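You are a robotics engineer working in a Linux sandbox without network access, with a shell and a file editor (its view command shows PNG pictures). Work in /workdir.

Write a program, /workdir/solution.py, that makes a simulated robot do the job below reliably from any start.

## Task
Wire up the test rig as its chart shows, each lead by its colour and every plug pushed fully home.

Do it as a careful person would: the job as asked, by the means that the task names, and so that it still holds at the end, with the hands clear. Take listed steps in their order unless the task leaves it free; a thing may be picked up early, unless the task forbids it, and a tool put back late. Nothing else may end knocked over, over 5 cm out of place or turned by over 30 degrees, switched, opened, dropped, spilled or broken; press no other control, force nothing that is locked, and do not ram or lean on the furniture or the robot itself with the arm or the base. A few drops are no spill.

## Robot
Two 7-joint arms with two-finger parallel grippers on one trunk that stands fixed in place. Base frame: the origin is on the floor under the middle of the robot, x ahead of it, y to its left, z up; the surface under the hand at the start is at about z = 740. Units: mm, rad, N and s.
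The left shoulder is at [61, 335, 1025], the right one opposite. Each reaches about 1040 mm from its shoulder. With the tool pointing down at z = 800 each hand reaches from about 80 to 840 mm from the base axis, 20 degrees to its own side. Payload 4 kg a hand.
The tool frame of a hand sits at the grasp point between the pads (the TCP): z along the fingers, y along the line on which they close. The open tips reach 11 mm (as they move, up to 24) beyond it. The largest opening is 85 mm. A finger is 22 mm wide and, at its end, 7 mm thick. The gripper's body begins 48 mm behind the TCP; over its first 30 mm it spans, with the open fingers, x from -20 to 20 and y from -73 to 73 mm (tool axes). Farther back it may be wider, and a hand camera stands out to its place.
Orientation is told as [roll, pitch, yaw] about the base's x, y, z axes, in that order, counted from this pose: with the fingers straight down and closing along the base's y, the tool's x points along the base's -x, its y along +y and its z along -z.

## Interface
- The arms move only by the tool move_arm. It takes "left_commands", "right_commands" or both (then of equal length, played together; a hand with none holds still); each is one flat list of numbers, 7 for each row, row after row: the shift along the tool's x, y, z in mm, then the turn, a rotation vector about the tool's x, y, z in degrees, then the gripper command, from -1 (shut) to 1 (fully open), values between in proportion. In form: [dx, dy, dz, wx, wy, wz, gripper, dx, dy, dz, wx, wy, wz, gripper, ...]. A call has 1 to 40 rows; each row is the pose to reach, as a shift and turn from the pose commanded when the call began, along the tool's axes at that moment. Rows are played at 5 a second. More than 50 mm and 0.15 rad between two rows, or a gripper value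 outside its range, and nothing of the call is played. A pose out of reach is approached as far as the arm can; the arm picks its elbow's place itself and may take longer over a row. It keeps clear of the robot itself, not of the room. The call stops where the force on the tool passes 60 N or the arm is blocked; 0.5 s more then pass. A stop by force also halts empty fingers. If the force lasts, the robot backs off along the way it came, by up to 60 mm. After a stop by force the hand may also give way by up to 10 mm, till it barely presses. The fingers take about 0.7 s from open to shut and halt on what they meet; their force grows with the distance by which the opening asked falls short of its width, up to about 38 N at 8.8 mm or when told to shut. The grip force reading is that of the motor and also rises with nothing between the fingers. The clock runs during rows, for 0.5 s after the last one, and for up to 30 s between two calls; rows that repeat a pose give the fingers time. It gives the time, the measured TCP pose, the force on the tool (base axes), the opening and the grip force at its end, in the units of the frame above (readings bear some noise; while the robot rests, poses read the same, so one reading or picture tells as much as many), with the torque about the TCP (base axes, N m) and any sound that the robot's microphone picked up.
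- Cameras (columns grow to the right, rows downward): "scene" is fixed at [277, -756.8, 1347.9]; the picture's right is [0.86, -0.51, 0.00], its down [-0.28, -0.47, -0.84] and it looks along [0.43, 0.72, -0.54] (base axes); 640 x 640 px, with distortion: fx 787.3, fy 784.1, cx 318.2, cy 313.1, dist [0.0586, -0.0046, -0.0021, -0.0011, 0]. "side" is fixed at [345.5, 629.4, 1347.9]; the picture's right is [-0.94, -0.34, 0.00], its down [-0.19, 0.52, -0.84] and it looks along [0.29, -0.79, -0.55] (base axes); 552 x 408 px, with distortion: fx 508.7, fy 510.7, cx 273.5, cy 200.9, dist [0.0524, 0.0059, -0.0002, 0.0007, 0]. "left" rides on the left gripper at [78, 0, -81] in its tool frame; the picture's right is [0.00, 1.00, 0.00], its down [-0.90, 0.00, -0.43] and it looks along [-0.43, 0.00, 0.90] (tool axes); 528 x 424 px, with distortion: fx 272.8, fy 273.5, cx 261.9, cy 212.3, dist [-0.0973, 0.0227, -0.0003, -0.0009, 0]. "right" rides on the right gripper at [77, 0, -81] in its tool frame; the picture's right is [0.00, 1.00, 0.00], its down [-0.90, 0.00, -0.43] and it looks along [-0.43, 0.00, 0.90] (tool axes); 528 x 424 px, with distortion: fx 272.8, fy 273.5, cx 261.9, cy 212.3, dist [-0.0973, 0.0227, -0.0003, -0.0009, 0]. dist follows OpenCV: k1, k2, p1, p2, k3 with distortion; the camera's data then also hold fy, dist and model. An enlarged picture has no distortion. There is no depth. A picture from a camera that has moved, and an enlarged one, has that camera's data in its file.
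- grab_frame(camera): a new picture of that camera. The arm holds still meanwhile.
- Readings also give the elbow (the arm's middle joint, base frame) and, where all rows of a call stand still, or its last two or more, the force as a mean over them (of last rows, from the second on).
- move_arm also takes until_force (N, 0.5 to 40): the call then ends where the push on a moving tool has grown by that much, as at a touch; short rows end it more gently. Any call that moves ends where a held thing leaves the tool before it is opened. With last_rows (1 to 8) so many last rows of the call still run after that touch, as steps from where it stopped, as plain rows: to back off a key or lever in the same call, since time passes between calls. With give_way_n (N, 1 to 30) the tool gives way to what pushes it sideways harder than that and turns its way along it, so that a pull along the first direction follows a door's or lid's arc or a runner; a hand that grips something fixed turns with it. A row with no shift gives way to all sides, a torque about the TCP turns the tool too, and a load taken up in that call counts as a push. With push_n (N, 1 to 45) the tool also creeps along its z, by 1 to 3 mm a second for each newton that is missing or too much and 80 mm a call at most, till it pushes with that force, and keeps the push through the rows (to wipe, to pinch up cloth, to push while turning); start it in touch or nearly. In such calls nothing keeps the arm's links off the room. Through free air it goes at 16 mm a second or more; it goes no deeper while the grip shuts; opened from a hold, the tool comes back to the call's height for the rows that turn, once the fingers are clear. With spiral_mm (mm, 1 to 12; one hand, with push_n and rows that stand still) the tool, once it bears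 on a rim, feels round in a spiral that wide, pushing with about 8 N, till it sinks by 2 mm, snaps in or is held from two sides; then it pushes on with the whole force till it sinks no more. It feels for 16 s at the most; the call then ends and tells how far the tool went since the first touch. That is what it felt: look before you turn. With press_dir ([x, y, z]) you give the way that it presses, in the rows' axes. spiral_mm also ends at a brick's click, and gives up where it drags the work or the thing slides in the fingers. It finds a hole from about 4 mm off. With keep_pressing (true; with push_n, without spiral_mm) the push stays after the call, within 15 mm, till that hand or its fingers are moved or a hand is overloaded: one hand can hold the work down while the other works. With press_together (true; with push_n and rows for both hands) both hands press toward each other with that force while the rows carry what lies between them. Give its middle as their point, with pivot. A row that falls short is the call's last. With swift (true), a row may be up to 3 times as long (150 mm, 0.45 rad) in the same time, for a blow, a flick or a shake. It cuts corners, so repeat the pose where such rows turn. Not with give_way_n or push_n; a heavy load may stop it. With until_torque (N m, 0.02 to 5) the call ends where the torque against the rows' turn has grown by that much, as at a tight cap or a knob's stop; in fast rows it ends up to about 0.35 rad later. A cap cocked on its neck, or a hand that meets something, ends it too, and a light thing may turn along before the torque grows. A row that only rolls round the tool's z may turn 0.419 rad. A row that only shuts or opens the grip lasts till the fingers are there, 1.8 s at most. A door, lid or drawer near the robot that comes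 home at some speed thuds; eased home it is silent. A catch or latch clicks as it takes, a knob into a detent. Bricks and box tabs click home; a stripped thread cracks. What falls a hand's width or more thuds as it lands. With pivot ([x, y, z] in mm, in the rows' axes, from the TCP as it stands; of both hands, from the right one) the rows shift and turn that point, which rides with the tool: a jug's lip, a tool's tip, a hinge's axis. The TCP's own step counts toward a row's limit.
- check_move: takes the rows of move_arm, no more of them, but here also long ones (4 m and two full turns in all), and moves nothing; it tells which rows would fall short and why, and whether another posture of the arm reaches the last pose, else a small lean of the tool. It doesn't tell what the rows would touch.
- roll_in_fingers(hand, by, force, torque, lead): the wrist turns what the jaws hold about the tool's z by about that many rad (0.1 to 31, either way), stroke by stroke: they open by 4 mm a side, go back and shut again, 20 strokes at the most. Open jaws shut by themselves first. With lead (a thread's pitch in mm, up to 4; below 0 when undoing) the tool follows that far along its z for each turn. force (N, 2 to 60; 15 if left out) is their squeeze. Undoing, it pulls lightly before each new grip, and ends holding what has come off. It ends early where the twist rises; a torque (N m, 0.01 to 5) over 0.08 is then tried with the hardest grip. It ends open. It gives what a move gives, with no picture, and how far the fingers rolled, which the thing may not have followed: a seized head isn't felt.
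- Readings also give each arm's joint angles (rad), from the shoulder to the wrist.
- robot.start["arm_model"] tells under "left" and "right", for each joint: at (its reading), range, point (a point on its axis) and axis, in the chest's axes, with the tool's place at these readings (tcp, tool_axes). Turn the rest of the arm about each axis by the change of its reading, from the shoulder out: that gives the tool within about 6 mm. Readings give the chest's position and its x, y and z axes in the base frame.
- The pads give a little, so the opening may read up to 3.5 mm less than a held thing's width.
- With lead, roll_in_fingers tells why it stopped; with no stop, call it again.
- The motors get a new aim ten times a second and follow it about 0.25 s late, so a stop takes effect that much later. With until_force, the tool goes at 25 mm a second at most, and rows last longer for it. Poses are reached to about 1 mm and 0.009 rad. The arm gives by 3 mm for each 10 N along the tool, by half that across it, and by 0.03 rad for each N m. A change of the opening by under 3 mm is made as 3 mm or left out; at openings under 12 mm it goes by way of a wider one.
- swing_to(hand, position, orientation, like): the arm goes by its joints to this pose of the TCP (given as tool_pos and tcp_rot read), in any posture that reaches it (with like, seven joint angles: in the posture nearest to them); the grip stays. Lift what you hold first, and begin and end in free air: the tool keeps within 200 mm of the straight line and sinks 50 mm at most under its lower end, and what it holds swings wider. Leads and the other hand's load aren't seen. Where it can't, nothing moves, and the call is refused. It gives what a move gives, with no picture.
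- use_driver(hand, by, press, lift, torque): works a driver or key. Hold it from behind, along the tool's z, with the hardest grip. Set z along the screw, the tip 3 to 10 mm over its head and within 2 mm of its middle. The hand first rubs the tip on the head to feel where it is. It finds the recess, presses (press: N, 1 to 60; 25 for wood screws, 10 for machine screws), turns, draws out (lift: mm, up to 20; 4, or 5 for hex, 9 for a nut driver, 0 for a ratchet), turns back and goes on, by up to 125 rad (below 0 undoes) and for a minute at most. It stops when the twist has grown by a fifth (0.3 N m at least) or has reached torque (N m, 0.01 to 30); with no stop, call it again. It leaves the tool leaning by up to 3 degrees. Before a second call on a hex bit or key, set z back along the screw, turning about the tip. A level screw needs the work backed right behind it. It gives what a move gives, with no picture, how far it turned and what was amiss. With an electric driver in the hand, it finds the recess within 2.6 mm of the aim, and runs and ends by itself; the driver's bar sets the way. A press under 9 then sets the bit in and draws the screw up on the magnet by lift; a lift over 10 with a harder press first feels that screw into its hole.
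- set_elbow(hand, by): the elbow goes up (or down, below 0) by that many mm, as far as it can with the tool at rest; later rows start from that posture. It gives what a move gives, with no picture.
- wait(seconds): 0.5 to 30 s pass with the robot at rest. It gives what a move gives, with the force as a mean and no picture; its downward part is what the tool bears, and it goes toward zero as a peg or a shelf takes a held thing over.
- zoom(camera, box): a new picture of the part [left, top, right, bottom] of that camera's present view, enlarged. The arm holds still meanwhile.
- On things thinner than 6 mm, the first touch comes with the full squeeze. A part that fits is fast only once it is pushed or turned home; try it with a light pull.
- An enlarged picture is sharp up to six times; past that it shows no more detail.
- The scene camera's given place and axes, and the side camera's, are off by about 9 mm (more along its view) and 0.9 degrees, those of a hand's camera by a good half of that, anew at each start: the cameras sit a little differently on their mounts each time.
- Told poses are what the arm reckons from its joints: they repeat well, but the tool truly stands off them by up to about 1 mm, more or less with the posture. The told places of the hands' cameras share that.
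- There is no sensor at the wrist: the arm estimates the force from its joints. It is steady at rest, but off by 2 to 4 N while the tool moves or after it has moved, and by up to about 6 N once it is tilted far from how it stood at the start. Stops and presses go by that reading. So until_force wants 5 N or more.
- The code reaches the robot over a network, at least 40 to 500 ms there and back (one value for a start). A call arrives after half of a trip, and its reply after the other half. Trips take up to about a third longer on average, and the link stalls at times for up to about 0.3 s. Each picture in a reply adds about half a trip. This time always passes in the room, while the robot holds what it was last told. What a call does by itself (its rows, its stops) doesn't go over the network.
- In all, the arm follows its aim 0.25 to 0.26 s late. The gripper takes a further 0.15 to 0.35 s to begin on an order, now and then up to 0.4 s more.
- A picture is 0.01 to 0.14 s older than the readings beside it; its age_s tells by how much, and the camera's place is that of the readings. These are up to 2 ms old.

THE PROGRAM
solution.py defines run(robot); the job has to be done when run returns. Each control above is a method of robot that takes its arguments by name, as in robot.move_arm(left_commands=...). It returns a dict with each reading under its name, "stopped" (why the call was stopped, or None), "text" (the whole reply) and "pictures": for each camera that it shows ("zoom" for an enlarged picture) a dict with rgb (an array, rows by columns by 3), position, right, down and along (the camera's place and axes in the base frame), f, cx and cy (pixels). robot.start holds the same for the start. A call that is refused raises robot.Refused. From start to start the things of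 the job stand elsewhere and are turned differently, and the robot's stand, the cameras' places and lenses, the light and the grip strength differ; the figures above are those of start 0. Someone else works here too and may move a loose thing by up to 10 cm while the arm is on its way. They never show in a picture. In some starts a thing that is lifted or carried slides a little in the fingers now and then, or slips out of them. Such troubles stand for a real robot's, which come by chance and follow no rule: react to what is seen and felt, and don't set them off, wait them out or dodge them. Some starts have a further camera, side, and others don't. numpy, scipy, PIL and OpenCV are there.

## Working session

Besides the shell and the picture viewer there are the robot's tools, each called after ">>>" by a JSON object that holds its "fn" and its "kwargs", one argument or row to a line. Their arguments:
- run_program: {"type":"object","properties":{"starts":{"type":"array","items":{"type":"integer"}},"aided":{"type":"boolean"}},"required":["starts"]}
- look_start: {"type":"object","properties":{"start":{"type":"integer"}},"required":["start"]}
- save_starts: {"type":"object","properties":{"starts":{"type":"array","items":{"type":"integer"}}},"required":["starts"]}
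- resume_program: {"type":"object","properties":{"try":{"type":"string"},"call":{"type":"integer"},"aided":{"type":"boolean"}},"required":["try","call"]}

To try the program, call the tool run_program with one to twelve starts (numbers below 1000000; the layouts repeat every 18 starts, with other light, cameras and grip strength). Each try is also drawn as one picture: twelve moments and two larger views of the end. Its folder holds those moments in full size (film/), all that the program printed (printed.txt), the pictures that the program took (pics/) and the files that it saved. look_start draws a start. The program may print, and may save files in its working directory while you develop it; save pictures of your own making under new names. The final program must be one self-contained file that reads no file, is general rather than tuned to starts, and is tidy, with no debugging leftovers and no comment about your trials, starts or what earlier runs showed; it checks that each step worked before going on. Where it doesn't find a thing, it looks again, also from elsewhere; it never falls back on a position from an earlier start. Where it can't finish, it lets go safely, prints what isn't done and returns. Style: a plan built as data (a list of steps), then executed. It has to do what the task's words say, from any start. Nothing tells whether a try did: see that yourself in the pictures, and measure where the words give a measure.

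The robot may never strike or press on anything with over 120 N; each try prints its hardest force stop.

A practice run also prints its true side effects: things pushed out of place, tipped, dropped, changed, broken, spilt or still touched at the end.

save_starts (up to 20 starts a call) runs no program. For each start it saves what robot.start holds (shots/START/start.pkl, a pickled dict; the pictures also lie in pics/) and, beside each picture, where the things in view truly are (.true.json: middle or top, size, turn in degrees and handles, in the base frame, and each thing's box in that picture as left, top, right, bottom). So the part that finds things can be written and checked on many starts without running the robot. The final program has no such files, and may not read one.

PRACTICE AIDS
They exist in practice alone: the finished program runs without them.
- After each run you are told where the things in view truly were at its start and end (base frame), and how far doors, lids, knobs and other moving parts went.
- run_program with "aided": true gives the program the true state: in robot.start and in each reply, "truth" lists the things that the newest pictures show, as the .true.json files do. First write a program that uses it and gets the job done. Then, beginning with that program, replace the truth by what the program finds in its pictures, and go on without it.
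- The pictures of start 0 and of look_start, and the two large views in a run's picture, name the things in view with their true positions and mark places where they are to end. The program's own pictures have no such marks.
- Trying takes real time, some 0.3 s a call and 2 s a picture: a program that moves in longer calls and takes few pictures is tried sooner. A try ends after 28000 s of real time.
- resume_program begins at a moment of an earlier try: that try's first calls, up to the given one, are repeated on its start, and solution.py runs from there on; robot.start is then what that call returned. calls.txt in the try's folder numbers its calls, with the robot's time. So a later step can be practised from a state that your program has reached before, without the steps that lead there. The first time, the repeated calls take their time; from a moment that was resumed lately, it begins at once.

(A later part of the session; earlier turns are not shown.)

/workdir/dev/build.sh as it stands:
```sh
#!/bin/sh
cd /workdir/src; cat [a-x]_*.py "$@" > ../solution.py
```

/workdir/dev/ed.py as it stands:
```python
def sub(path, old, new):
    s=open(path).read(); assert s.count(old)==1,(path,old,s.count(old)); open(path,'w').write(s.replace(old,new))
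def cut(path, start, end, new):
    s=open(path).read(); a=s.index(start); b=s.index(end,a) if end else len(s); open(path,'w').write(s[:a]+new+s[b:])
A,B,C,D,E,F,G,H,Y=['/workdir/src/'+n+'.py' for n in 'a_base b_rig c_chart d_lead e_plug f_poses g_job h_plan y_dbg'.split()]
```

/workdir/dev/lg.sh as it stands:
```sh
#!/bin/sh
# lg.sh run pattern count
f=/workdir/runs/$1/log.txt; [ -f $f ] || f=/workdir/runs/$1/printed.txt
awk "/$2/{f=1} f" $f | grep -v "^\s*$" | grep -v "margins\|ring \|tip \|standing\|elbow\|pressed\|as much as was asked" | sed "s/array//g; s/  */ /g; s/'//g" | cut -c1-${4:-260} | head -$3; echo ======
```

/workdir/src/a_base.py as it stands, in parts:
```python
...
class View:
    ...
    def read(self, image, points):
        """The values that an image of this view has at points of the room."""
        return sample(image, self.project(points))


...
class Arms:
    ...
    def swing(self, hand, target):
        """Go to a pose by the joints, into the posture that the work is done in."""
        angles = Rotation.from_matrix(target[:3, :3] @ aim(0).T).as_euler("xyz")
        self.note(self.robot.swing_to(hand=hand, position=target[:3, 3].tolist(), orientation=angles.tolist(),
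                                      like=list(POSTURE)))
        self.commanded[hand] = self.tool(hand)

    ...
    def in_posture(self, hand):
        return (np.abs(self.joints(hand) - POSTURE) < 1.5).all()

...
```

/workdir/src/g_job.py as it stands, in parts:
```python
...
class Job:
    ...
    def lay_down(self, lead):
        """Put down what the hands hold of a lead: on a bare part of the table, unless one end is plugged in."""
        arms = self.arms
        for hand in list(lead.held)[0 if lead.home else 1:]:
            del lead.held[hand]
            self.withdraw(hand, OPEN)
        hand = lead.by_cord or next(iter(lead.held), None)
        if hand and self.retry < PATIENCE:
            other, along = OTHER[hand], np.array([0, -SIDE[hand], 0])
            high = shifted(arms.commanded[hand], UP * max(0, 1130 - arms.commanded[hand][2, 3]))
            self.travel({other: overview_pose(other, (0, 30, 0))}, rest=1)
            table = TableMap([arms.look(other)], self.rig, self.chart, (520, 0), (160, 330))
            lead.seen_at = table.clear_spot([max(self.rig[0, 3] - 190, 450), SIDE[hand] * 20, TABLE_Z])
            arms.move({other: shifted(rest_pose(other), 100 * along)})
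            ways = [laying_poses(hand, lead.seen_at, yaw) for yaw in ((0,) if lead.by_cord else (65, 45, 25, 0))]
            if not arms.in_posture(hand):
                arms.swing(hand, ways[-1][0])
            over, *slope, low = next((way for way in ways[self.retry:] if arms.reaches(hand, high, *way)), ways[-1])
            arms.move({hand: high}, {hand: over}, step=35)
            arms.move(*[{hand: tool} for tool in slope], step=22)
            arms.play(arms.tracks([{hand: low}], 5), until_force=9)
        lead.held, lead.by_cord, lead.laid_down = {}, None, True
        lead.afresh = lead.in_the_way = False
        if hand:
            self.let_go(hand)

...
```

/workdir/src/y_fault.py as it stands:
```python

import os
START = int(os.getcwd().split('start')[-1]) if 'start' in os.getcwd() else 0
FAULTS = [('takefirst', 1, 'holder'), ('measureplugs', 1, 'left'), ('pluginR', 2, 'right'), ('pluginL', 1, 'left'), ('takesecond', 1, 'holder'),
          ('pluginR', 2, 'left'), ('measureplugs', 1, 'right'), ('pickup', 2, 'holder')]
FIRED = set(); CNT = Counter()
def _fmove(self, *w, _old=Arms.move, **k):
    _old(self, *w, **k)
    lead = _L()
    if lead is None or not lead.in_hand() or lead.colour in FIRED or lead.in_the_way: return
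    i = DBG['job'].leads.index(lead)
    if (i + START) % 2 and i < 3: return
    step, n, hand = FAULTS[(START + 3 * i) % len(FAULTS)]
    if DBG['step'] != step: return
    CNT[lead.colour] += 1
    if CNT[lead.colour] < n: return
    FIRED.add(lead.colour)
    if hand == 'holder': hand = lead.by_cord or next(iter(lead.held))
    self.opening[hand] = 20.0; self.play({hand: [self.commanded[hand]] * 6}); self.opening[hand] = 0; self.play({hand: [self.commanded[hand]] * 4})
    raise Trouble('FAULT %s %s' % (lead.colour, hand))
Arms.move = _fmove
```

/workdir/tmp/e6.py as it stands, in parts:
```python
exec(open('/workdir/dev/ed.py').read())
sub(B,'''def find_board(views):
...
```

>>> {"fn": "run_program", "kwargs": {
  "starts": [1200,1069,1111,1130]
}}

```text
start 1200: the program ran to its end; ended at 882 s after 627 calls; force stops 0; side effects: none; picture: runs/036_start1200/film.png
truly, at the start (base frame, mm): blue lead middle [721.0, -309.0, 743.0]; blue plug middle [679.0, -243.0, 745.0], turned 18.0 degrees; blue plug middle [719.0, -230.0, 745.0], turned 18.0 degrees; yellow lead middle [503.0, -171.0, 743.0]; yellow plug middle [477.0, -97.0, 745.0], turned 4.0 degrees; yellow plug middle [519.0, -94.0, 745.0], turned 4.0 degrees; orange lead middle [502.0, -306.0, 743.0]; orange plug middle [505.0, -229.0, 748.0], turned -18.0 degrees; orange plug middle [547.0, -241.0, 745.0], turned -20.0 degrees; green lead middle [780.0, 302.0, 742.0]; green plug middle [756.0, 232.0, 743.0], turned -2.0 degrees; green plug middle [798.0, 231.0, 743.0], turned -2.0 degrees; purple lead middle [512.0, 300.0, 742.0]; purple plug middle [499.0, 228.0, 743.0], turned 6.0 degrees; purple plug middle [541.0, 232.0, 743.0], turned 6.0 degrees; wiring chart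 middle [855.0, -32.0, 873.0], turned -92.0 degrees
truly, at the end (base frame, mm): blue lead middle [643.0, -31.0, 880.0]; blue plug middle [643.0, -84.0, 824.0], turned -1.0 degrees; blue plug middle [643.0, 5.0, 793.0], turned 55.0 degrees; yellow lead middle [615.0, -33.0, 880.0]; yellow plug middle [615.0, -84.0, 824.0], turned 4.0 degrees; yellow plug middle [615.0, 5.0, 794.0], turned 55.0 degrees; orange lead middle [589.0, -32.0, 880.0]; orange plug middle [587.0, -84.0, 824.0], turned 5.0 degrees; orange plug middle [587.0, 5.0, 793.0], turned 54.0 degrees; green lead middle [633.0, 182.0, 805.0]; green plug middle [580.0, 157.0, 778.0], turned 90.0 degrees; green plug middle [655.0, 172.0, 808.0], turned -89.0 degrees; purple lead middle [576.0, 90.0, 854.0]; purple plug middle [593.0, 59.0, 794.0], turned 90.0 degrees; purple plug middle [580.0, 126.0, 778.0], turned 90.0 degrees; motor heatsink middle [510.0, 550.0, 749.0], turned -90.0 degrees
done: all leads are plugged in as the chart shows
SETBACKS
  5
  61s takefirst: FORCED lay down
  324s takefirst: FORCED lay down
  481s takefirst: FORCED lay down
  655s takefirst: FORCED lay down
  743s measureplugs: the green plug sits badly in the left hand
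HOME [2, 2, 2, 2, 2] lag [0.8 1.2 3.6]

start 1069: the program ran to its end; ended at 843 s after 689 calls; force stops 0; side effects: none; picture: runs/036_start1069/film.png
truly, at the start (base frame, mm): blue lead middle [752.0, -362.0, 743.0]; blue plug middle [753.0, -284.0, 745.0], turned -16.0 degrees; blue plug middle [793.0, -296.0, 745.0], turned -16.0 degrees; yellow lead middle [492.0, -306.0, 743.0]; yellow plug middle [471.0, -231.0, 745.0], turned 0.0 degrees; yellow plug middle [513.0, -231.0, 745.0], turned 1.0 degrees; orange lead middle [492.0, -378.0, 745.0]; orange plug middle [451.0, -310.0, 745.0], turned 16.0 degrees; orange plug middle [494.0, -301.0, 745.0], turned 13.0 degrees; green lead middle [639.0, 254.0, 742.0]; green plug middle [635.0, 180.0, 743.0], turned 14.0 degrees; green plug middle [675.0, 190.0, 743.0], turned 14.0 degrees; purple lead middle [410.0, 143.0, 742.0]; purple plug middle [429.0, 71.0, 743.0], turned 31.0 degrees; purple plug middle [465.0, 93.0, 743.0], turned 31.0 degrees
truly, at the end (base frame, mm): blue lead middle [633.0, -134.0, 879.0]; blue plug middle [643.0, -95.0, 793.0], turned -6.0 degrees; blue plug middle [643.0, -184.0, 824.0], turned -56.0 degrees; yellow lead middle [608.0, -129.0, 878.0]; yellow plug middle [615.0, -184.0, 824.0], turned 11.0 degrees; yellow plug middle [615.0, -95.0, 794.0], turned 59.0 degrees; orange lead middle [588.0, -133.0, 880.0]; orange plug middle [587.0, -95.0, 794.0], turned -10.0 degrees; orange plug middle [587.0, -184.0, 824.0], turned -50.0 degrees; green lead middle [633.0, 92.0, 806.0]; green plug middle [655.0, 72.0, 808.0], turned 91.0 degrees; green plug middle [580.0, 56.0, 778.0], turned 90.0 degrees; purple lead middle [577.0, -8.0, 855.0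]; purple plug middle [593.0, -41.0, 794.0], turned 91.0 degrees; purple plug middle [580.0, 26.0, 778.0], turned 90.0 degrees; motor heatsink middle [510.0, 450.0, 749.0], turned -90.0 degrees
done: all leads are plugged in as the chart shows
SETBACKS
  8
  64s takefirst: FORCED lay down
  172s pickup: the orange lead is in the way of the yellow one
  329s pickup: the orange lead is no longer where it was
  370s takefirst: FORCED lay down
  523s takefirst: FORCED lay down
  680s takefirst: FORCED lay down
  754s takesecond: the fingers did not get the green plug
  776s measureplugs: the green plug sits badly in the right hand
HOME [2, 2, 2, 2, 2] lag [0.8 1.3 2.8]

start 1111: the program ran to its end; ended at 782 s after 605 calls; force stops 0; side effects: none; picture: runs/036_start1111/film.png
truly, at the start (base frame, mm): blue lead middle [804.0, -363.0, 743.0]; blue plug middle [779.0, -289.0, 745.0], turned 3.0 degrees; blue plug middle [821.0, -287.0, 745.0], turned 4.0 degrees; yellow lead middle [717.0, -407.0, 743.0]; yellow plug middle [698.0, -331.0, 745.0], turned -2.0 degrees; yellow plug middle [740.0, -333.0, 745.0], turned -1.0 degrees; orange lead middle [623.0, -260.0, 755.0]; orange plug middle [575.0, -204.0, 746.0], turned 29.0 degrees; orange plug middle [611.0, -183.0, 746.0], turned 29.0 degrees; green lead middle [797.0, 219.0, 742.0]; green plug middle [743.0, 167.0, 743.0], turned -29.0 degrees; green plug middle [780.0, 146.0, 743.0], turned -29.0 degrees; purple lead middle [575.0, 140.0, 742.0]; purple plug middle [583.0, 66.0, 743.0], turned 22.0 degrees; purple plug middle [620.0, 82.0, 743.0], turned 21.0 degrees
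truly, at the end (base frame, mm): blue lead middle [732.0, -135.0, 879.0]; blue plug middle [743.0, -95.0, 793.0], turned -10.0 degrees; blue plug middle [743.0, -184.0, 824.0], turned -53.0 degrees; yellow lead middle [716.0, -131.0, 880.0]; yellow plug middle [715.0, -184.0, 824.0], turned 6.0 degrees; yellow plug middle [715.0, -95.0, 794.0], turned 55.0 degrees; orange lead middle [669.0, -144.0, 875.0]; orange plug middle [687.0, -184.0, 824.0], turned 104.0 degrees; orange plug middle [687.0, -95.0, 794.0], turned 163.0 degrees; green lead middle [730.0, 93.0, 808.0]; green plug middle [755.0, 72.0, 808.0], turned 90.0 degrees; green plug middle [680.0, 56.0, 778.0], turned 89.0 degrees; purple lead middle [691.0, -18.0, 793.0]; purple plug middle [680.0, 27.0, 778.0], turned 91.0 degrees; purple plug middle [693.0, -40.0, 794.0], turned 90.0 degrees; motor heatsink middle [610.0, 450.0, 749.0], turned -90.0 degrees
done: all leads are plugged in as the chart shows
SETBACKS
  7
  57s takefirst: FORCED lay down
  326s takefirst: FORCED lay down
  331s laydown: it found no way there; nothing moved
  336s laydown: it found no way there; nothing moved
  341s laydown: it found no way there; nothing moved
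  484s takefirst: FORCED lay down
  637s takefirst: FORCED lay down
HOME [2, 2, 2, 2, 2] lag [0.8 1.3 2.5]

start 1130: the program ran to its end; ended at 864 s after 638 calls; force stops 0; side effects: none; picture: runs/036_start1130/film.png
truly, at the start (base frame, mm): blue lead middle [743.0, -455.0, 743.0]; blue plug middle [713.0, -383.0, 745.0], turned 7.0 degrees; blue plug middle [755.0, -378.0, 745.0], turned 7.0 degrees; yellow lead middle [616.0, -449.0, 743.0]; yellow plug middle [614.0, -370.0, 745.0], turned -14.0 degrees; yellow plug middle [655.0, -380.0, 745.0], turned -14.0 degrees; orange lead middle [440.0, -334.0, 743.0]; orange plug middle [396.0, -269.0, 745.0], turned 18.0 degrees; orange plug middle [436.0, -256.0, 745.0], turned 18.0 degrees; green lead middle [735.0, 127.0, 742.0]; green plug middle [679.0, 79.0, 743.0], turned -32.0 degrees; green plug middle [715.0, 56.0, 743.0], turned -32.0 degrees; purple lead middle [445.0, 73.0, 742.0]; purple plug middle [461.0, 1.0, 743.0], turned 28.0 degrees; purple plug middle [498.0, 21.0, 743.0], turned 28.0 degrees; car wheel middle [690.0, 371.0, 774.0], turned -90.0 degrees
truly, at the end (base frame, mm): blue lead middle [644.0, -181.0, 880.0]; blue plug middle [643.0, -234.0, 824.0], turned 12.0 degrees; blue plug middle [643.0, -145.0, 793.0], turned 55.0 degrees; yellow lead middle [617.0, -182.0, 880.0]; yellow plug middle [615.0, -234.0, 824.0], turned 9.0 degrees; yellow plug middle [615.0, -145.0, 794.0], turned 54.0 degrees; orange lead middle [574.0, -185.0, 878.0]; orange plug middle [587.0, -145.0, 793.0], turned 10.0 degrees; orange plug middle [587.0, -234.0, 823.0], turned -56.0 degrees; green lead middle [632.0, 41.0, 807.0]; green plug middle [655.0, 22.0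, 808.0], turned 91.0 degrees; green plug middle [580.0, 6.0, 778.0], turned 91.0 degrees; purple lead middle [604.0, -48.0, 787.0]; purple plug middle [580.0, -24.0, 778.0], turned 90.0 degrees; purple plug middle [593.0, -91.0, 794.0], turned 90.0 degrees; motor heatsink middle [510.0, 400.0, 749.0], turned -90.0 degrees
done: all leads are plugged in as the chart shows
SETBACKS
  5
  72s takefirst: FORCED lay down
  326s takefirst: FORCED lay down
  487s takefirst: FORCED lay down
  570s takefirst: the fingers did not get the purple plug
  706s takefirst: FORCED lay down
HOME [2, 2, 2, 2, 2] lag [0.8 1.3 3.1]
```

```bash
cd /workdir; sh dev/lg.sh 036_start1111 "pick_up orange" 45 240; cat runs/036_start1111/calls.txt | grep -n swing; grep -c pop runs/036*/log.txt
```

```text
[286 s c213 p53] pick_up orange [] w 16.7 16.7
 line 287 z [742. 745. 745. 745. 757. 772. 772. 765. 754. 746.] grips [(0, r, 34, 0), (5, r, 34, 0), (6, r, 15, 6)]
 cord shift [1. 0.5 0. ] at [ 633.7 -292.3 763.7]
 grip right 0 -> 3.7 corner [ 639.3 -304.8 762. ]
[311 s c227 p57] take_first orange [] w 23.9 3.7
 p58 plugs [(([-10.9, -20. , 7. ]), tilt, ([ 8.2, -4.1, 56.3]), yaw -20, err, None), (([ 3.8, 37.7, 23.8]), tilt, ([ 10. , -14.4, 54.2]), yaw -2, err, None)] true 
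 choice tool z [ 38.1 -46.3 -80.1] yaw -65
 p59 plugs [(([-3.7, -1.5, 0.9]), tilt, ([21.8, -4.5, 52.5]), yaw 5, err, None)] true 
 choice tool z [ 32.7 -46.5 -82.2] yaw -65
 grip left 0 -> 10.5 corner [ 581.7 24.2 1041.5]
 grip right 26.0 -> 26.4 corner [ 543.9 -9.6 1141.5]
setback: FORCED lay down
[326 s c236 p59] take_stock [] w 10.5 26.4
[326 s c236 p59] lay_down orange [] w 10.5 26.4
setback: it found no way there; nothing moved
[331 s c239 p60] take_stock [] w 10.5 26.4
[331 s c239 p60] lay_down orange [] w 10.5 26.4
setback: it found no way there; nothing moved
[336 s c242 p61] take_stock [] w 10.5 26.4
[336 s c242 p61] lay_down orange [] w 10.5 26.4
setback: it found no way there; nothing moved
[341 s c245 p62] take_stock [] w 10.5 26.4
[341 s c245 p62] lay_down orange [] w 10.5 26.4
 ! c246 [heard: thud, thud]
 grip left 26.0 -> 26.0 corner [ 581.8 23.9 1041.4]
[344 s c247 p62] pick_up orange [] w 26.0 26.4
 line 298 z [742. 742. 742. 742. 742. 742. 742. 742. 742. 742.] grips [(0, r, -47, 1), (5, r, -47, 1), (6, r, -36, 5)]
 cord shift [ 1. -3. 0.] at [516.2 -75.1 742. ]
 grip left 0 -> 3.7 corner [508.5 -87.6 739.8]
[365 s c257 p64] take_first orange [] w 3.7 23.6
 p65 plugs [(([ -8.4, -18.3, 15.1]), tilt, ([ 2.8, 6.5, 56.6]), yaw 11, err, None), (([-10.3, 27.9, 5.3]), tilt, ([11.6, 5.5, 55.5]), yaw -6, err, None)] true 
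 choice tool z [ 57.4 46.3 -67.6] yaw 45
 p66 plugs [(([ 0.3, 0.3, -0.1]), tilt, ([ 5.8, 5.3, 56.5]), yaw 8, err, None)] true 
 choice tool z [ 55.2 44.6 -70.5] yaw 45
 grip right 0 -> 9.9 corner [ 562. -17.1 1032.4]
 grip left 26.0 -> 25.7 corner [ 543.8 8.4 1142.4]
[379 s c266 p66] take_second orange [] w 25.7 9.9
 p67 plugs [(([ 5.4, -2.9, -38. ]), tilt, ([-23.3, 9.2, 51.2]), yaw 13, err, None)] true 
 choice tool z [ 40.9 -85. -33.3] yaw -62
 p68 plugs [(([ 2.7, -0.8, -1.1]), tilt, ([-20.5, 13.2, 51.5]), yaw 10, err, None)] true 
 choice tool z [ 40.5 -84.7 -34.4] yaw -62
 grip left 0 -> 10.5 corner [509.4 41.8 919.9]
[392 s c273 p68] measure_plugs orange [] w 10.5 9.9
 held left corner [1.2 0.9 8.4] lean 45.7 agree [61/86, 51/70] err None
 held right corner [-1. -1. 7.8] lean 57.2 agree [58/70, 56/87] err None
======
runs/036_start1069/log.txt:0
runs/036_start1111/log.txt:0
runs/036_start1130/log.txt:0
runs/036_start1200/log.txt:0
```

```bash
cd /workdir; python3 - <<'EOF'
exec(open('/workdir/dev/ed.py').read())
sub(G,'''            if not arms.in_posture(hand):
                arms.swing(hand, ways[-1][0])
''','''            if self.retry == 1 and not arms.in_posture(hand):
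                arms.swing(hand, ways[-1][0])
''')
EOF
sh dev/build.sh y_dbg.py y_fault.py
```

```text
(no output)
```

>>> {"fn": "run_program", "kwargs": {
  "starts": [1008,1029,1050,1069,1090,1111,1130,1151]
}}

```text
start 1008: the program ran to its end; ended at 842 s after 527 calls; force stops 0; side effects: none; picture: runs/037_start1008/film.png
truly, at the start (base frame, mm): blue lead middle [808.0, -359.0, 743.0]; blue plug middle [824.0, -283.0, 745.0], turned -27.0 degrees; blue plug middle [862.0, -302.0, 745.0], turned -27.0 degrees; yellow lead middle [668.0, -389.0, 743.0]; yellow plug middle [677.0, -311.0, 745.0], turned -22.0 degrees; yellow plug middle [716.0, -326.0, 745.0], turned -22.0 degrees; orange lead middle [471.0, -233.0, 743.0]; orange plug middle [481.0, -156.0, 745.0], turned -23.0 degrees; orange plug middle [519.0, -172.0, 745.0], turned -23.0 degrees; green lead middle [711.0, 235.0, 742.0]; green plug middle [672.0, 171.0, 743.0], turned -14.0 degrees; green plug middle [713.0, 161.0, 743.0], turned -14.0 degrees; purple lead middle [468.0, 144.0, 742.0]; purple plug middle [488.0, 73.0, 743.0], turned 32.0 degrees; purple plug middle [523.0, 95.0, 743.0], turned 32.0 degrees; tail near stub axle middle [620.0, 625.0, 794.0], turned to 0.0 degrees (shut 0.0, open 360.0)
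truly, at the end (base frame, mm): blue lead middle [696.0, -131.0, 879.0]; blue plug middle [693.0, -184.0, 824.0], turned -18.0 degrees; blue plug middle [693.0, -95.0, 794.0], turned 23.0 degrees; yellow lead middle [666.0, -132.0, 880.0]; yellow plug middle [665.0, -184.0, 823.0], turned 7.0 degrees; yellow plug middle [665.0, -95.0, 794.0], turned 59.0 degrees; orange lead middle [640.0, -132.0, 881.0]; orange plug middle [637.0, -184.0, 823.0], turned 74.0 degrees; orange plug middle [637.0, -95.0, 793.0], turned 61.0 degrees; green lead middle [662.0, 68.0, 804.0]; green plug middle [630.0, 56.0, 778.0], turned -89.0 degrees; green plug middle [705.0, 72.0, 808.0], turned -91.0 degrees; purple lead middle [659.0, 7.0, 846.0]; purple plug middle [630.0, 27.0, 778.0], turned -89.0 degrees; purple plug middle [643.0, -41.0, 794.0], turned -90.0 degrees; motor heatsink middle [560.0, 450.0, 749.0], turned -90.0 degrees
truly, parts that move: tail near stub axle turns from 0 (shut) to 360 (open) degrees: 0 at the start, 0 to 0 on the way, 0 at the end
done: all leads are plugged in as the chart shows
SETBACKS
  4
  72s takefirst: FAULT blue right
  412s measureplugs: FAULT orange right
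  538s measureplugs: FAULT purple left
  669s takesecond: FAULT green right
HOME [2, 2, 2, 2, 2] lag [0.8 1.3 2. ]

start 1029: the program ran to its end; ended at 679 s after 553 calls; force stops 0; side effects: none; picture: runs/037_start1029/film.png
truly, at the start (base frame, mm): blue lead middle [786.0, -311.0, 743.0]; blue plug middle [809.0, -236.0, 745.0], turned -33.0 degrees; blue plug middle [844.0, -259.0, 745.0], turned -33.0 degrees; yellow lead middle [690.0, -301.0, 743.0]; yellow plug middle [662.0, -228.0, 745.0], turned 5.0 degrees; yellow plug middle [704.0, -224.0, 745.0], turned 5.0 degrees; orange lead middle [567.0, -316.0, 743.0]; orange plug middle [542.0, -241.0, 745.0], turned 3.0 degrees; orange plug middle [584.0, -239.0, 745.0], turned 3.0 degrees; green lead middle [688.0, 296.0, 742.0]; green plug middle [694.0, 222.0, 743.0], turned 22.0 degrees; green plug middle [733.0, 237.0, 743.0], turned 22.0 degrees; purple lead middle [564.0, 303.0, 742.0]; purple plug middle [548.0, 231.0, 743.0], turned 4.0 degrees; purple plug middle [590.0, 234.0, 743.0], turned 4.0 degrees; wiring chart middle [870.0, 53.0, 873.0], turned -90.0 degrees
truly, at the end (base frame, mm): blue lead middle [696.0, -81.0, 880.0]; blue plug middle [693.0, -134.0, 824.0], turned 17.0 degrees; blue plug middle [693.0, -45.0, 794.0], turned 57.0 degrees; yellow lead middle [657.0, -85.0, 878.0]; yellow plug middle [665.0, -45.0, 794.0], turned 27.0 degrees; yellow plug middle [665.0, -134.0, 824.0], turned -18.0 degrees; orange lead middle [639.0, -82.0, 880.0]; orange plug middle [637.0, -134.0, 824.0], turned 7.0 degrees; orange plug middle [637.0, -45.0, 794.0], turned 58.0 degrees; green lead middle [679.0, 90.0, 849.0]; green plug middle [705.0, 122.0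, 808.0], turned -90.0 degrees; green plug middle [630.0, 106.0, 778.0], turned -89.0 degrees; purple lead middle [674.0, 44.0, 814.0]; purple plug middle [630.0, 76.0, 778.0], turned -90.0 degrees; purple plug middle [643.0, 10.0, 794.0], turned 90.0 degrees; motor heatsink middle [560.0, 500.0, 749.0], turned -90.0 degrees
done: all leads are plugged in as the chart shows
SETBACKS
  6
  138s takefirst: FAULT yellow right
  194s takesecond: the yellow plug hangs where it can't be taken
  400s measureplugs: FAULT purple right
  436s takesecond: the fingers did not get the purple plug
  469s measureplugs: the purple plug sits badly in the right hand
  602s measureplugs: FAULT green left
HOME [2, 2, 2, 2, 2] lag [0.8 1.3 3.4]

start 1050: the program ran to its end; ended at 742 s after 607 calls; force stops 0; side effects: none; picture: runs/037_start1050/film.png
truly, at the start (base frame, mm): blue lead middle [769.0, -263.0, 743.0]; blue plug middle [757.0, -186.0, 745.0], turned -6.0 degrees; blue plug middle [799.0, -191.0, 745.0], turned -6.0 degrees; yellow lead middle [628.0, -254.0, 743.0]; yellow plug middle [640.0, -177.0, 745.0], turned -24.0 degrees; yellow plug middle [679.0, -194.0, 745.0], turned -24.0 degrees; orange lead middle [564.0, -244.0, 743.0]; orange plug middle [559.0, -166.0, 745.0], turned -12.0 degrees; orange plug middle [601.0, -174.0, 745.0], turned -12.0 degrees; green lead middle [696.0, 313.0, 742.0]; green plug middle [691.0, 239.0, 743.0], turned 13.0 degrees; green plug middle [732.0, 248.0, 743.0], turned 13.0 degrees; purple lead middle [527.0, 261.0, 742.0]; purple plug middle [514.0, 188.0, 743.0], turned 6.0 degrees; purple plug middle [556.0, 193.0, 743.0], turned 6.0 degrees; wiring chart middle [896.0, 116.0, 873.0],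 turned -101.0 degrees
truly, at the end (base frame, mm): blue lead middle [697.0, -32.0, 881.0]; blue plug middle [693.0, -84.0, 824.0], turned 90.0 degrees; blue plug middle [693.0, 5.0, 793.0], turned 59.0 degrees; yellow lead middle [667.0, -31.0, 880.0]; yellow plug middle [665.0, -84.0, 824.0], turned 10.0 degrees; yellow plug middle [665.0, 5.0, 793.0], turned 58.0 degrees; orange lead middle [638.0, -31.0, 879.0]; orange plug middle [637.0, -84.0, 824.0], turned -20.0 degrees; orange plug middle [637.0, 5.0, 793.0], turned 20.0 degrees; green lead middle [700.0, 158.0, 818.0]; green plug middle [705.0, 172.0, 808.0], turned -89.0 degrees; green plug middle [630.0, 156.0, 778.0], turned 90.0 degrees; purple lead middle [667.0, 106.0, 840.0]; purple plug middle [630.0, 126.0, 778.0], turned -89.0 degrees; purple plug middle [643.0, 59.0, 794.0], turned -90.0 degrees; motor heatsink middle [560.0, 550.0, 749.0], turned -90.0 degrees
done: all leads are plugged in as the chart shows
SETBACKS
  6
  77s pluginR: FAULT blue right
  254s takefirst: FAULT orange right
  442s pluginL: FAULT purple left
  575s measureplugs: FAULT green right
  607s takesecond: the left hand fell short of its aim
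  663s measureplugs: the green plug sits badly in the right hand
HOME [2, 2, 2, 2, 2] lag [0.8 1.3 7.8]

start 1069: the program ran to its end; ended at 667 s after 562 calls; force stops 0; side effects: none; picture: runs/037_start1069/film.png
truly, at the start (base frame, mm): blue lead middle [752.0, -362.0, 743.0]; blue plug middle [753.0, -284.0, 745.0], turned -16.0 degrees; blue plug middle [793.0, -296.0, 745.0], turned -16.0 degrees; yellow lead middle [492.0, -306.0, 743.0]; yellow plug middle [471.0, -231.0, 745.0], turned 0.0 degrees; yellow plug middle [513.0, -231.0, 745.0], turned 1.0 degrees; orange lead middle [492.0, -378.0, 745.0]; orange plug middle [451.0, -310.0, 745.0], turned 16.0 degrees; orange plug middle [494.0, -301.0, 745.0], turned 13.0 degrees; green lead middle [639.0, 254.0, 742.0]; green plug middle [635.0, 180.0, 743.0], turned 14.0 degrees; green plug middle [675.0, 190.0, 743.0], turned 14.0 degrees; purple lead middle [410.0, 143.0, 742.0]; purple plug middle [429.0, 71.0, 743.0], turned 31.0 degrees; purple plug middle [465.0, 93.0, 743.0], turned 31.0 degrees
truly, at the end (base frame, mm): blue lead middle [645.0, -131.0, 880.0]; blue plug middle [643.0, -184.0, 824.0], turned 15.0 degrees; blue plug middle [643.0, -95.0, 793.0], turned 58.0 degrees; yellow lead middle [619.0, -132.0, 879.0]; yellow plug middle [615.0, -184.0, 824.0], turned -21.0 degrees; yellow plug middle [615.0, -95.0, 794.0], turned 19.0 degrees; orange lead middle [586.0, -131.0, 880.0]; orange plug middle [587.0, -184.0, 824.0], turned 9.0 degrees; orange plug middle [587.0, -95.0, 793.0], turned 69.0 degrees; green lead middle [627.0, 42.0, 851.0]; green plug middle [655.0, 72.0, 808.0], turned -90.0 degrees; green plug middle [580.0, 56.0, 778.0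], turned -90.0 degrees; purple lead middle [624.0, -4.0, 812.0]; purple plug middle [580.0, 26.0, 778.0], turned -89.0 degrees; purple plug middle [593.0, -41.0, 794.0], turned 90.0 degrees; motor heatsink middle [510.0, 450.0, 749.0], turned -90.0 degrees
done: all leads are plugged in as the chart shows
SETBACKS
  5
  130s pickup: the orange lead is in the way of the yellow one
  198s takefirst: FAULT yellow right
  452s measureplugs: FAULT purple right
  503s pluginR: the purple plug does not stay over controller RX
  596s measureplugs: FAULT green left
HOME [2, 2, 2, 2, 2] lag [0.8 1.3 2.4]

start 1090: the program ran to its end; ended at 716 s after 597 calls; force stops 0; side effects: none; picture: runs/037_start1090/film.png
truly, at the start (base frame, mm): blue lead middle [771.0, -268.0, 743.0]; blue plug middle [793.0, -193.0, 745.0], turned -32.0 degrees; blue plug middle [829.0, -215.0, 745.0], turned -32.0 degrees; yellow lead middle [627.0, -291.0, 743.0]; yellow plug middle [657.0, -218.0, 745.0], turned -38.0 degrees; yellow plug middle [690.0, -244.0, 745.0], turned -38.0 degrees; orange lead middle [529.0, -167.0, 743.0]; orange plug middle [471.0, -115.0, 745.0], turned 32.0 degrees; orange plug middle [506.0, -92.0, 745.0], turned 32.0 degrees; green lead middle [659.0, 289.0, 742.0]; green plug middle [687.0, 221.0, 743.0], turned 39.0 degrees; green plug middle [719.0, 247.0, 743.0], turned 39.0 degrees; purple lead middle [524.0, 201.0, 742.0]; purple plug middle [527.0, 127.0, 743.0], turned 18.0 degrees; purple plug middle [566.0, 140.0, 743.0], turned 18.0 degrees
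truly, at the end (base frame, mm): blue lead middle [697.0, -31.0, 880.0]; blue plug middle [693.0, -84.0, 823.0], turned 89.0 degrees; blue plug middle [693.0, 5.0, 793.0], turned 60.0 degrees; yellow lead middle [666.0, -31.0, 880.0]; yellow plug middle [665.0, -84.0, 823.0], turned 16.0 degrees; yellow plug middle [665.0, 5.0, 794.0], turned 58.0 degrees; orange lead middle [638.0, -31.0, 879.0]; orange plug middle [637.0, -84.0, 824.0], turned -18.0 degrees; orange plug middle [637.0, 5.0, 793.0], turned 23.0 degrees; green lead middle [700.0, 157.0, 818.0]; green plug middle [705.0, 172.0, 808.0], turned -88.0 degrees; green plug middle [630.0, 157.0, 778.0], turned 90.0 degrees; purple lead middle [667.0, 106.0, 840.0]; purple plug middle [630.0, 126.0, 778.0], turned -89.0 degrees; purple plug middle [643.0, 59.0, 794.0], turned -90.0 degrees; motor heatsink middle [560.0, 550.0, 749.0], turned -90.0 degrees
done: all leads are plugged in as the chart shows
SETBACKS
  6
  72s pluginR: FAULT blue right
  236s takefirst: FAULT orange right
  434s pluginL: FAULT purple left
  574s measureplugs: FAULT green right
  607s takesecond: the left hand fell short of its aim
  647s measureplugs: the green plug sits badly in the right hand
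HOME [2, 2, 2, 2, 2] lag [0.8 1.3 6.1]

start 1111: the program ran to its end; ended at 768 s after 620 calls; force stops 0; side effects: none; picture: runs/037_start1111/film.png
truly, at the start (base frame, mm): blue lead middle [804.0, -363.0, 743.0]; blue plug middle [779.0, -289.0, 745.0], turned 3.0 degrees; blue plug middle [821.0, -287.0, 745.0], turned 4.0 degrees; yellow lead middle [717.0, -407.0, 743.0]; yellow plug middle [698.0, -331.0, 745.0], turned -2.0 degrees; yellow plug middle [740.0, -333.0, 745.0], turned -1.0 degrees; orange lead middle [623.0, -260.0, 755.0]; orange plug middle [575.0, -204.0, 746.0], turned 29.0 degrees; orange plug middle [611.0, -183.0, 746.0], turned 29.0 degrees; green lead middle [797.0, 219.0, 742.0]; green plug middle [743.0, 167.0, 743.0], turned -29.0 degrees; green plug middle [780.0, 146.0, 743.0], turned -29.0 degrees; purple lead middle [575.0, 140.0, 742.0]; purple plug middle [583.0, 66.0, 743.0], turned 22.0 degrees; purple plug middle [620.0, 82.0, 743.0], turned 21.0 degrees
truly, at the end (base frame, mm): blue lead middle [746.0, -131.0, 880.0]; blue plug middle [743.0, -184.0, 824.0], turned 18.0 degrees; blue plug middle [743.0, -95.0, 794.0], turned 57.0 degrees; yellow lead middle [718.0, -132.0, 881.0]; yellow plug middle [715.0, -184.0, 824.0], turned 88.0 degrees; yellow plug middle [715.0, -95.0, 794.0], turned 58.0 degrees; orange lead middle [671.0, -130.0, 877.0]; orange plug middle [687.0, -184.0, 824.0], turned -10.0 degrees; orange plug middle [687.0, -95.0, 794.0], turned 56.0 degrees; green lead middle [730.0, 41.0, 848.0]; green plug middle [755.0, 72.0, 808.0], turned -89.0 degrees; green plug middle [680.0, 56.0, 778.0], turned -89.0 degrees; purple lead middle [715.0, 5.0, 843.0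]; purple plug middle [680.0, 26.0, 778.0], turned -90.0 degrees; purple plug middle [693.0, -41.0, 794.0], turned -91.0 degrees; motor heatsink middle [610.0, 450.0, 749.0], turned -90.0 degrees
done: all leads are plugged in as the chart shows
SETBACKS
  5
  178s pluginR: FAULT yellow right
  363s takefirst: FAULT purple left
  442s measureplugs: a purple plug has slipped from the fingers
  638s pluginL: FAULT green left
  682s measureplugs: a green plug has slipped from the fingers
HOME [2, 2, 2, 2, 2] lag [0.7 1.3 2.4]

start 1130: the program ran to its end; ended at 772 s after 585 calls; force stops 0; side effects: none; picture: runs/037_start1130/film.png
truly, at the start (base frame, mm): blue lead middle [743.0, -455.0, 743.0]; blue plug middle [713.0, -383.0, 745.0], turned 7.0 degrees; blue plug middle [755.0, -378.0, 745.0], turned 7.0 degrees; yellow lead middle [616.0, -449.0, 743.0]; yellow plug middle [614.0, -370.0, 745.0], turned -14.0 degrees; yellow plug middle [655.0, -380.0, 745.0], turned -14.0 degrees; orange lead middle [440.0, -334.0, 743.0]; orange plug middle [396.0, -269.0, 745.0], turned 18.0 degrees; orange plug middle [436.0, -256.0, 745.0], turned 18.0 degrees; green lead middle [735.0, 127.0, 742.0]; green plug middle [679.0, 79.0, 743.0], turned -32.0 degrees; green plug middle [715.0, 56.0, 743.0], turned -32.0 degrees; purple lead middle [445.0, 73.0, 742.0]; purple plug middle [461.0, 1.0, 743.0], turned 28.0 degrees; purple plug middle [498.0, 21.0, 743.0], turned 28.0 degrees; car wheel middle [690.0, 371.0, 774.0], turned -90.0 degrees
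truly, at the end (base frame, mm): blue lead middle [648.0, -182.0, 880.0]; blue plug middle [643.0, -234.0, 824.0], turned 87.0 degrees; blue plug middle [643.0, -145.0, 793.0], turned 56.0 degrees; yellow lead middle [616.0, -182.0, 880.0]; yellow plug middle [615.0, -234.0, 823.0], turned 17.0 degrees; yellow plug middle [615.0, -145.0, 793.0], turned 60.0 degrees; orange lead middle [588.0, -182.0, 879.0]; orange plug middle [587.0, -234.0, 824.0], turned -20.0 degrees; orange plug middle [587.0, -145.0, 793.0], turned 22.0 degrees; green lead middle [649.0, 6.0, 820.0]; green plug middle [655.0, 22.0, 808.0], turned -89.0 degrees; green plug middle [580.0, 6.0, 778.0], turned 89.0 degrees; purple lead middle [615.0, -44.0, 842.0]; purple plug middle [580.0, -24.0, 778.0], turned -88.0 degrees; purple plug middle [593.0, -91.0, 794.0], turned -90.0 degrees; motor heatsink middle [510.0, 400.0, 749.0], turned -90.0 degrees
done: all leads are plugged in as the chart shows
SETBACKS
  5
  95s pluginR: FAULT blue right
  278s takefirst: FAULT orange right
  489s pluginL: FAULT purple left
  626s measureplugs: FAULT green right
  682s measureplugs: the green plug sits badly in the right hand
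HOME [2, 2, 2, 2, 2] lag [0.7 1.1 2.9]

start 1151: the program ran to its end; ended at 652 s after 506 calls; force stops 0; side effects: none; picture: runs/037_start1151/film.png
truly, at the start (base frame, mm): blue lead middle [720.0, -294.0, 743.0]; blue plug middle [693.0, -221.0, 745.0], turned 5.0 degrees; blue plug middle [735.0, -217.0, 745.0], turned 5.0 degrees; yellow lead middle [579.0, -260.0, 743.0]; yellow plug middle [588.0, -183.0, 745.0], turned -23.0 degrees; yellow plug middle [627.0, -199.0, 745.0], turned -22.0 degrees; orange lead middle [417.0, -235.0, 743.0]; orange plug middle [443.0, -161.0, 745.0], turned -35.0 degrees; orange plug middle [478.0, -185.0, 745.0], turned -35.0 degrees; green lead middle [637.0, 304.0, 742.0]; green plug middle [614.0, 233.0, 743.0], turned -1.0 degrees; green plug middle [656.0, 232.0, 743.0], turned -1.0 degrees; purple lead middle [512.0, 327.0, 742.0]; purple plug middle [510.0, 253.0, 743.0], turned 14.0 degrees; purple plug middle [551.0, 263.0, 743.0], turned 14.0 degrees; wiring chart middle [870.0, 88.0, 873.0], turned -85.0 degrees
truly, at the end (base frame, mm): blue lead middle [644.0, -32.0, 880.0]; blue plug middle [643.0, -84.0, 823.0], turned 16.0 degrees; blue plug middle [643.0, 5.0, 793.0], turned 57.0 degrees; yellow lead middle [617.0, -32.0, 881.0]; yellow plug middle [615.0, -84.0, 824.0], turned 74.0 degrees; yellow plug middle [615.0, 5.0, 793.0], turned 56.0 degrees; orange lead middle [588.0, -31.0, 880.0]; orange plug middle [587.0, -84.0, 824.0], turned 7.0 degrees; orange plug middle [587.0, 5.0, 794.0], turned 54.0 degrees; green lead middle [629.0, 140.0, 847.0]; green plug middle [655.0, 172.0, 808.0], turned -91.0 degrees; green plug middle [580.0, 156.0, 778.0], turned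 -90.0 degrees; purple lead middle [615.0, 107.0, 842.0]; purple plug middle [580.0, 126.0, 778.0], turned -89.0 degrees; purple plug middle [593.0, 59.0, 794.0], turned -90.0 degrees; motor heatsink middle [510.0, 550.0, 749.0], turned -90.0 degrees
done: all leads are plugged in as the chart shows
SETBACKS
  3
  173s pluginR: FAULT yellow right
  352s takefirst: FAULT purple left
  557s pluginL: FAULT green left
HOME [2, 2, 2, 2, 2] lag [0.7 1.3 2.4]
```

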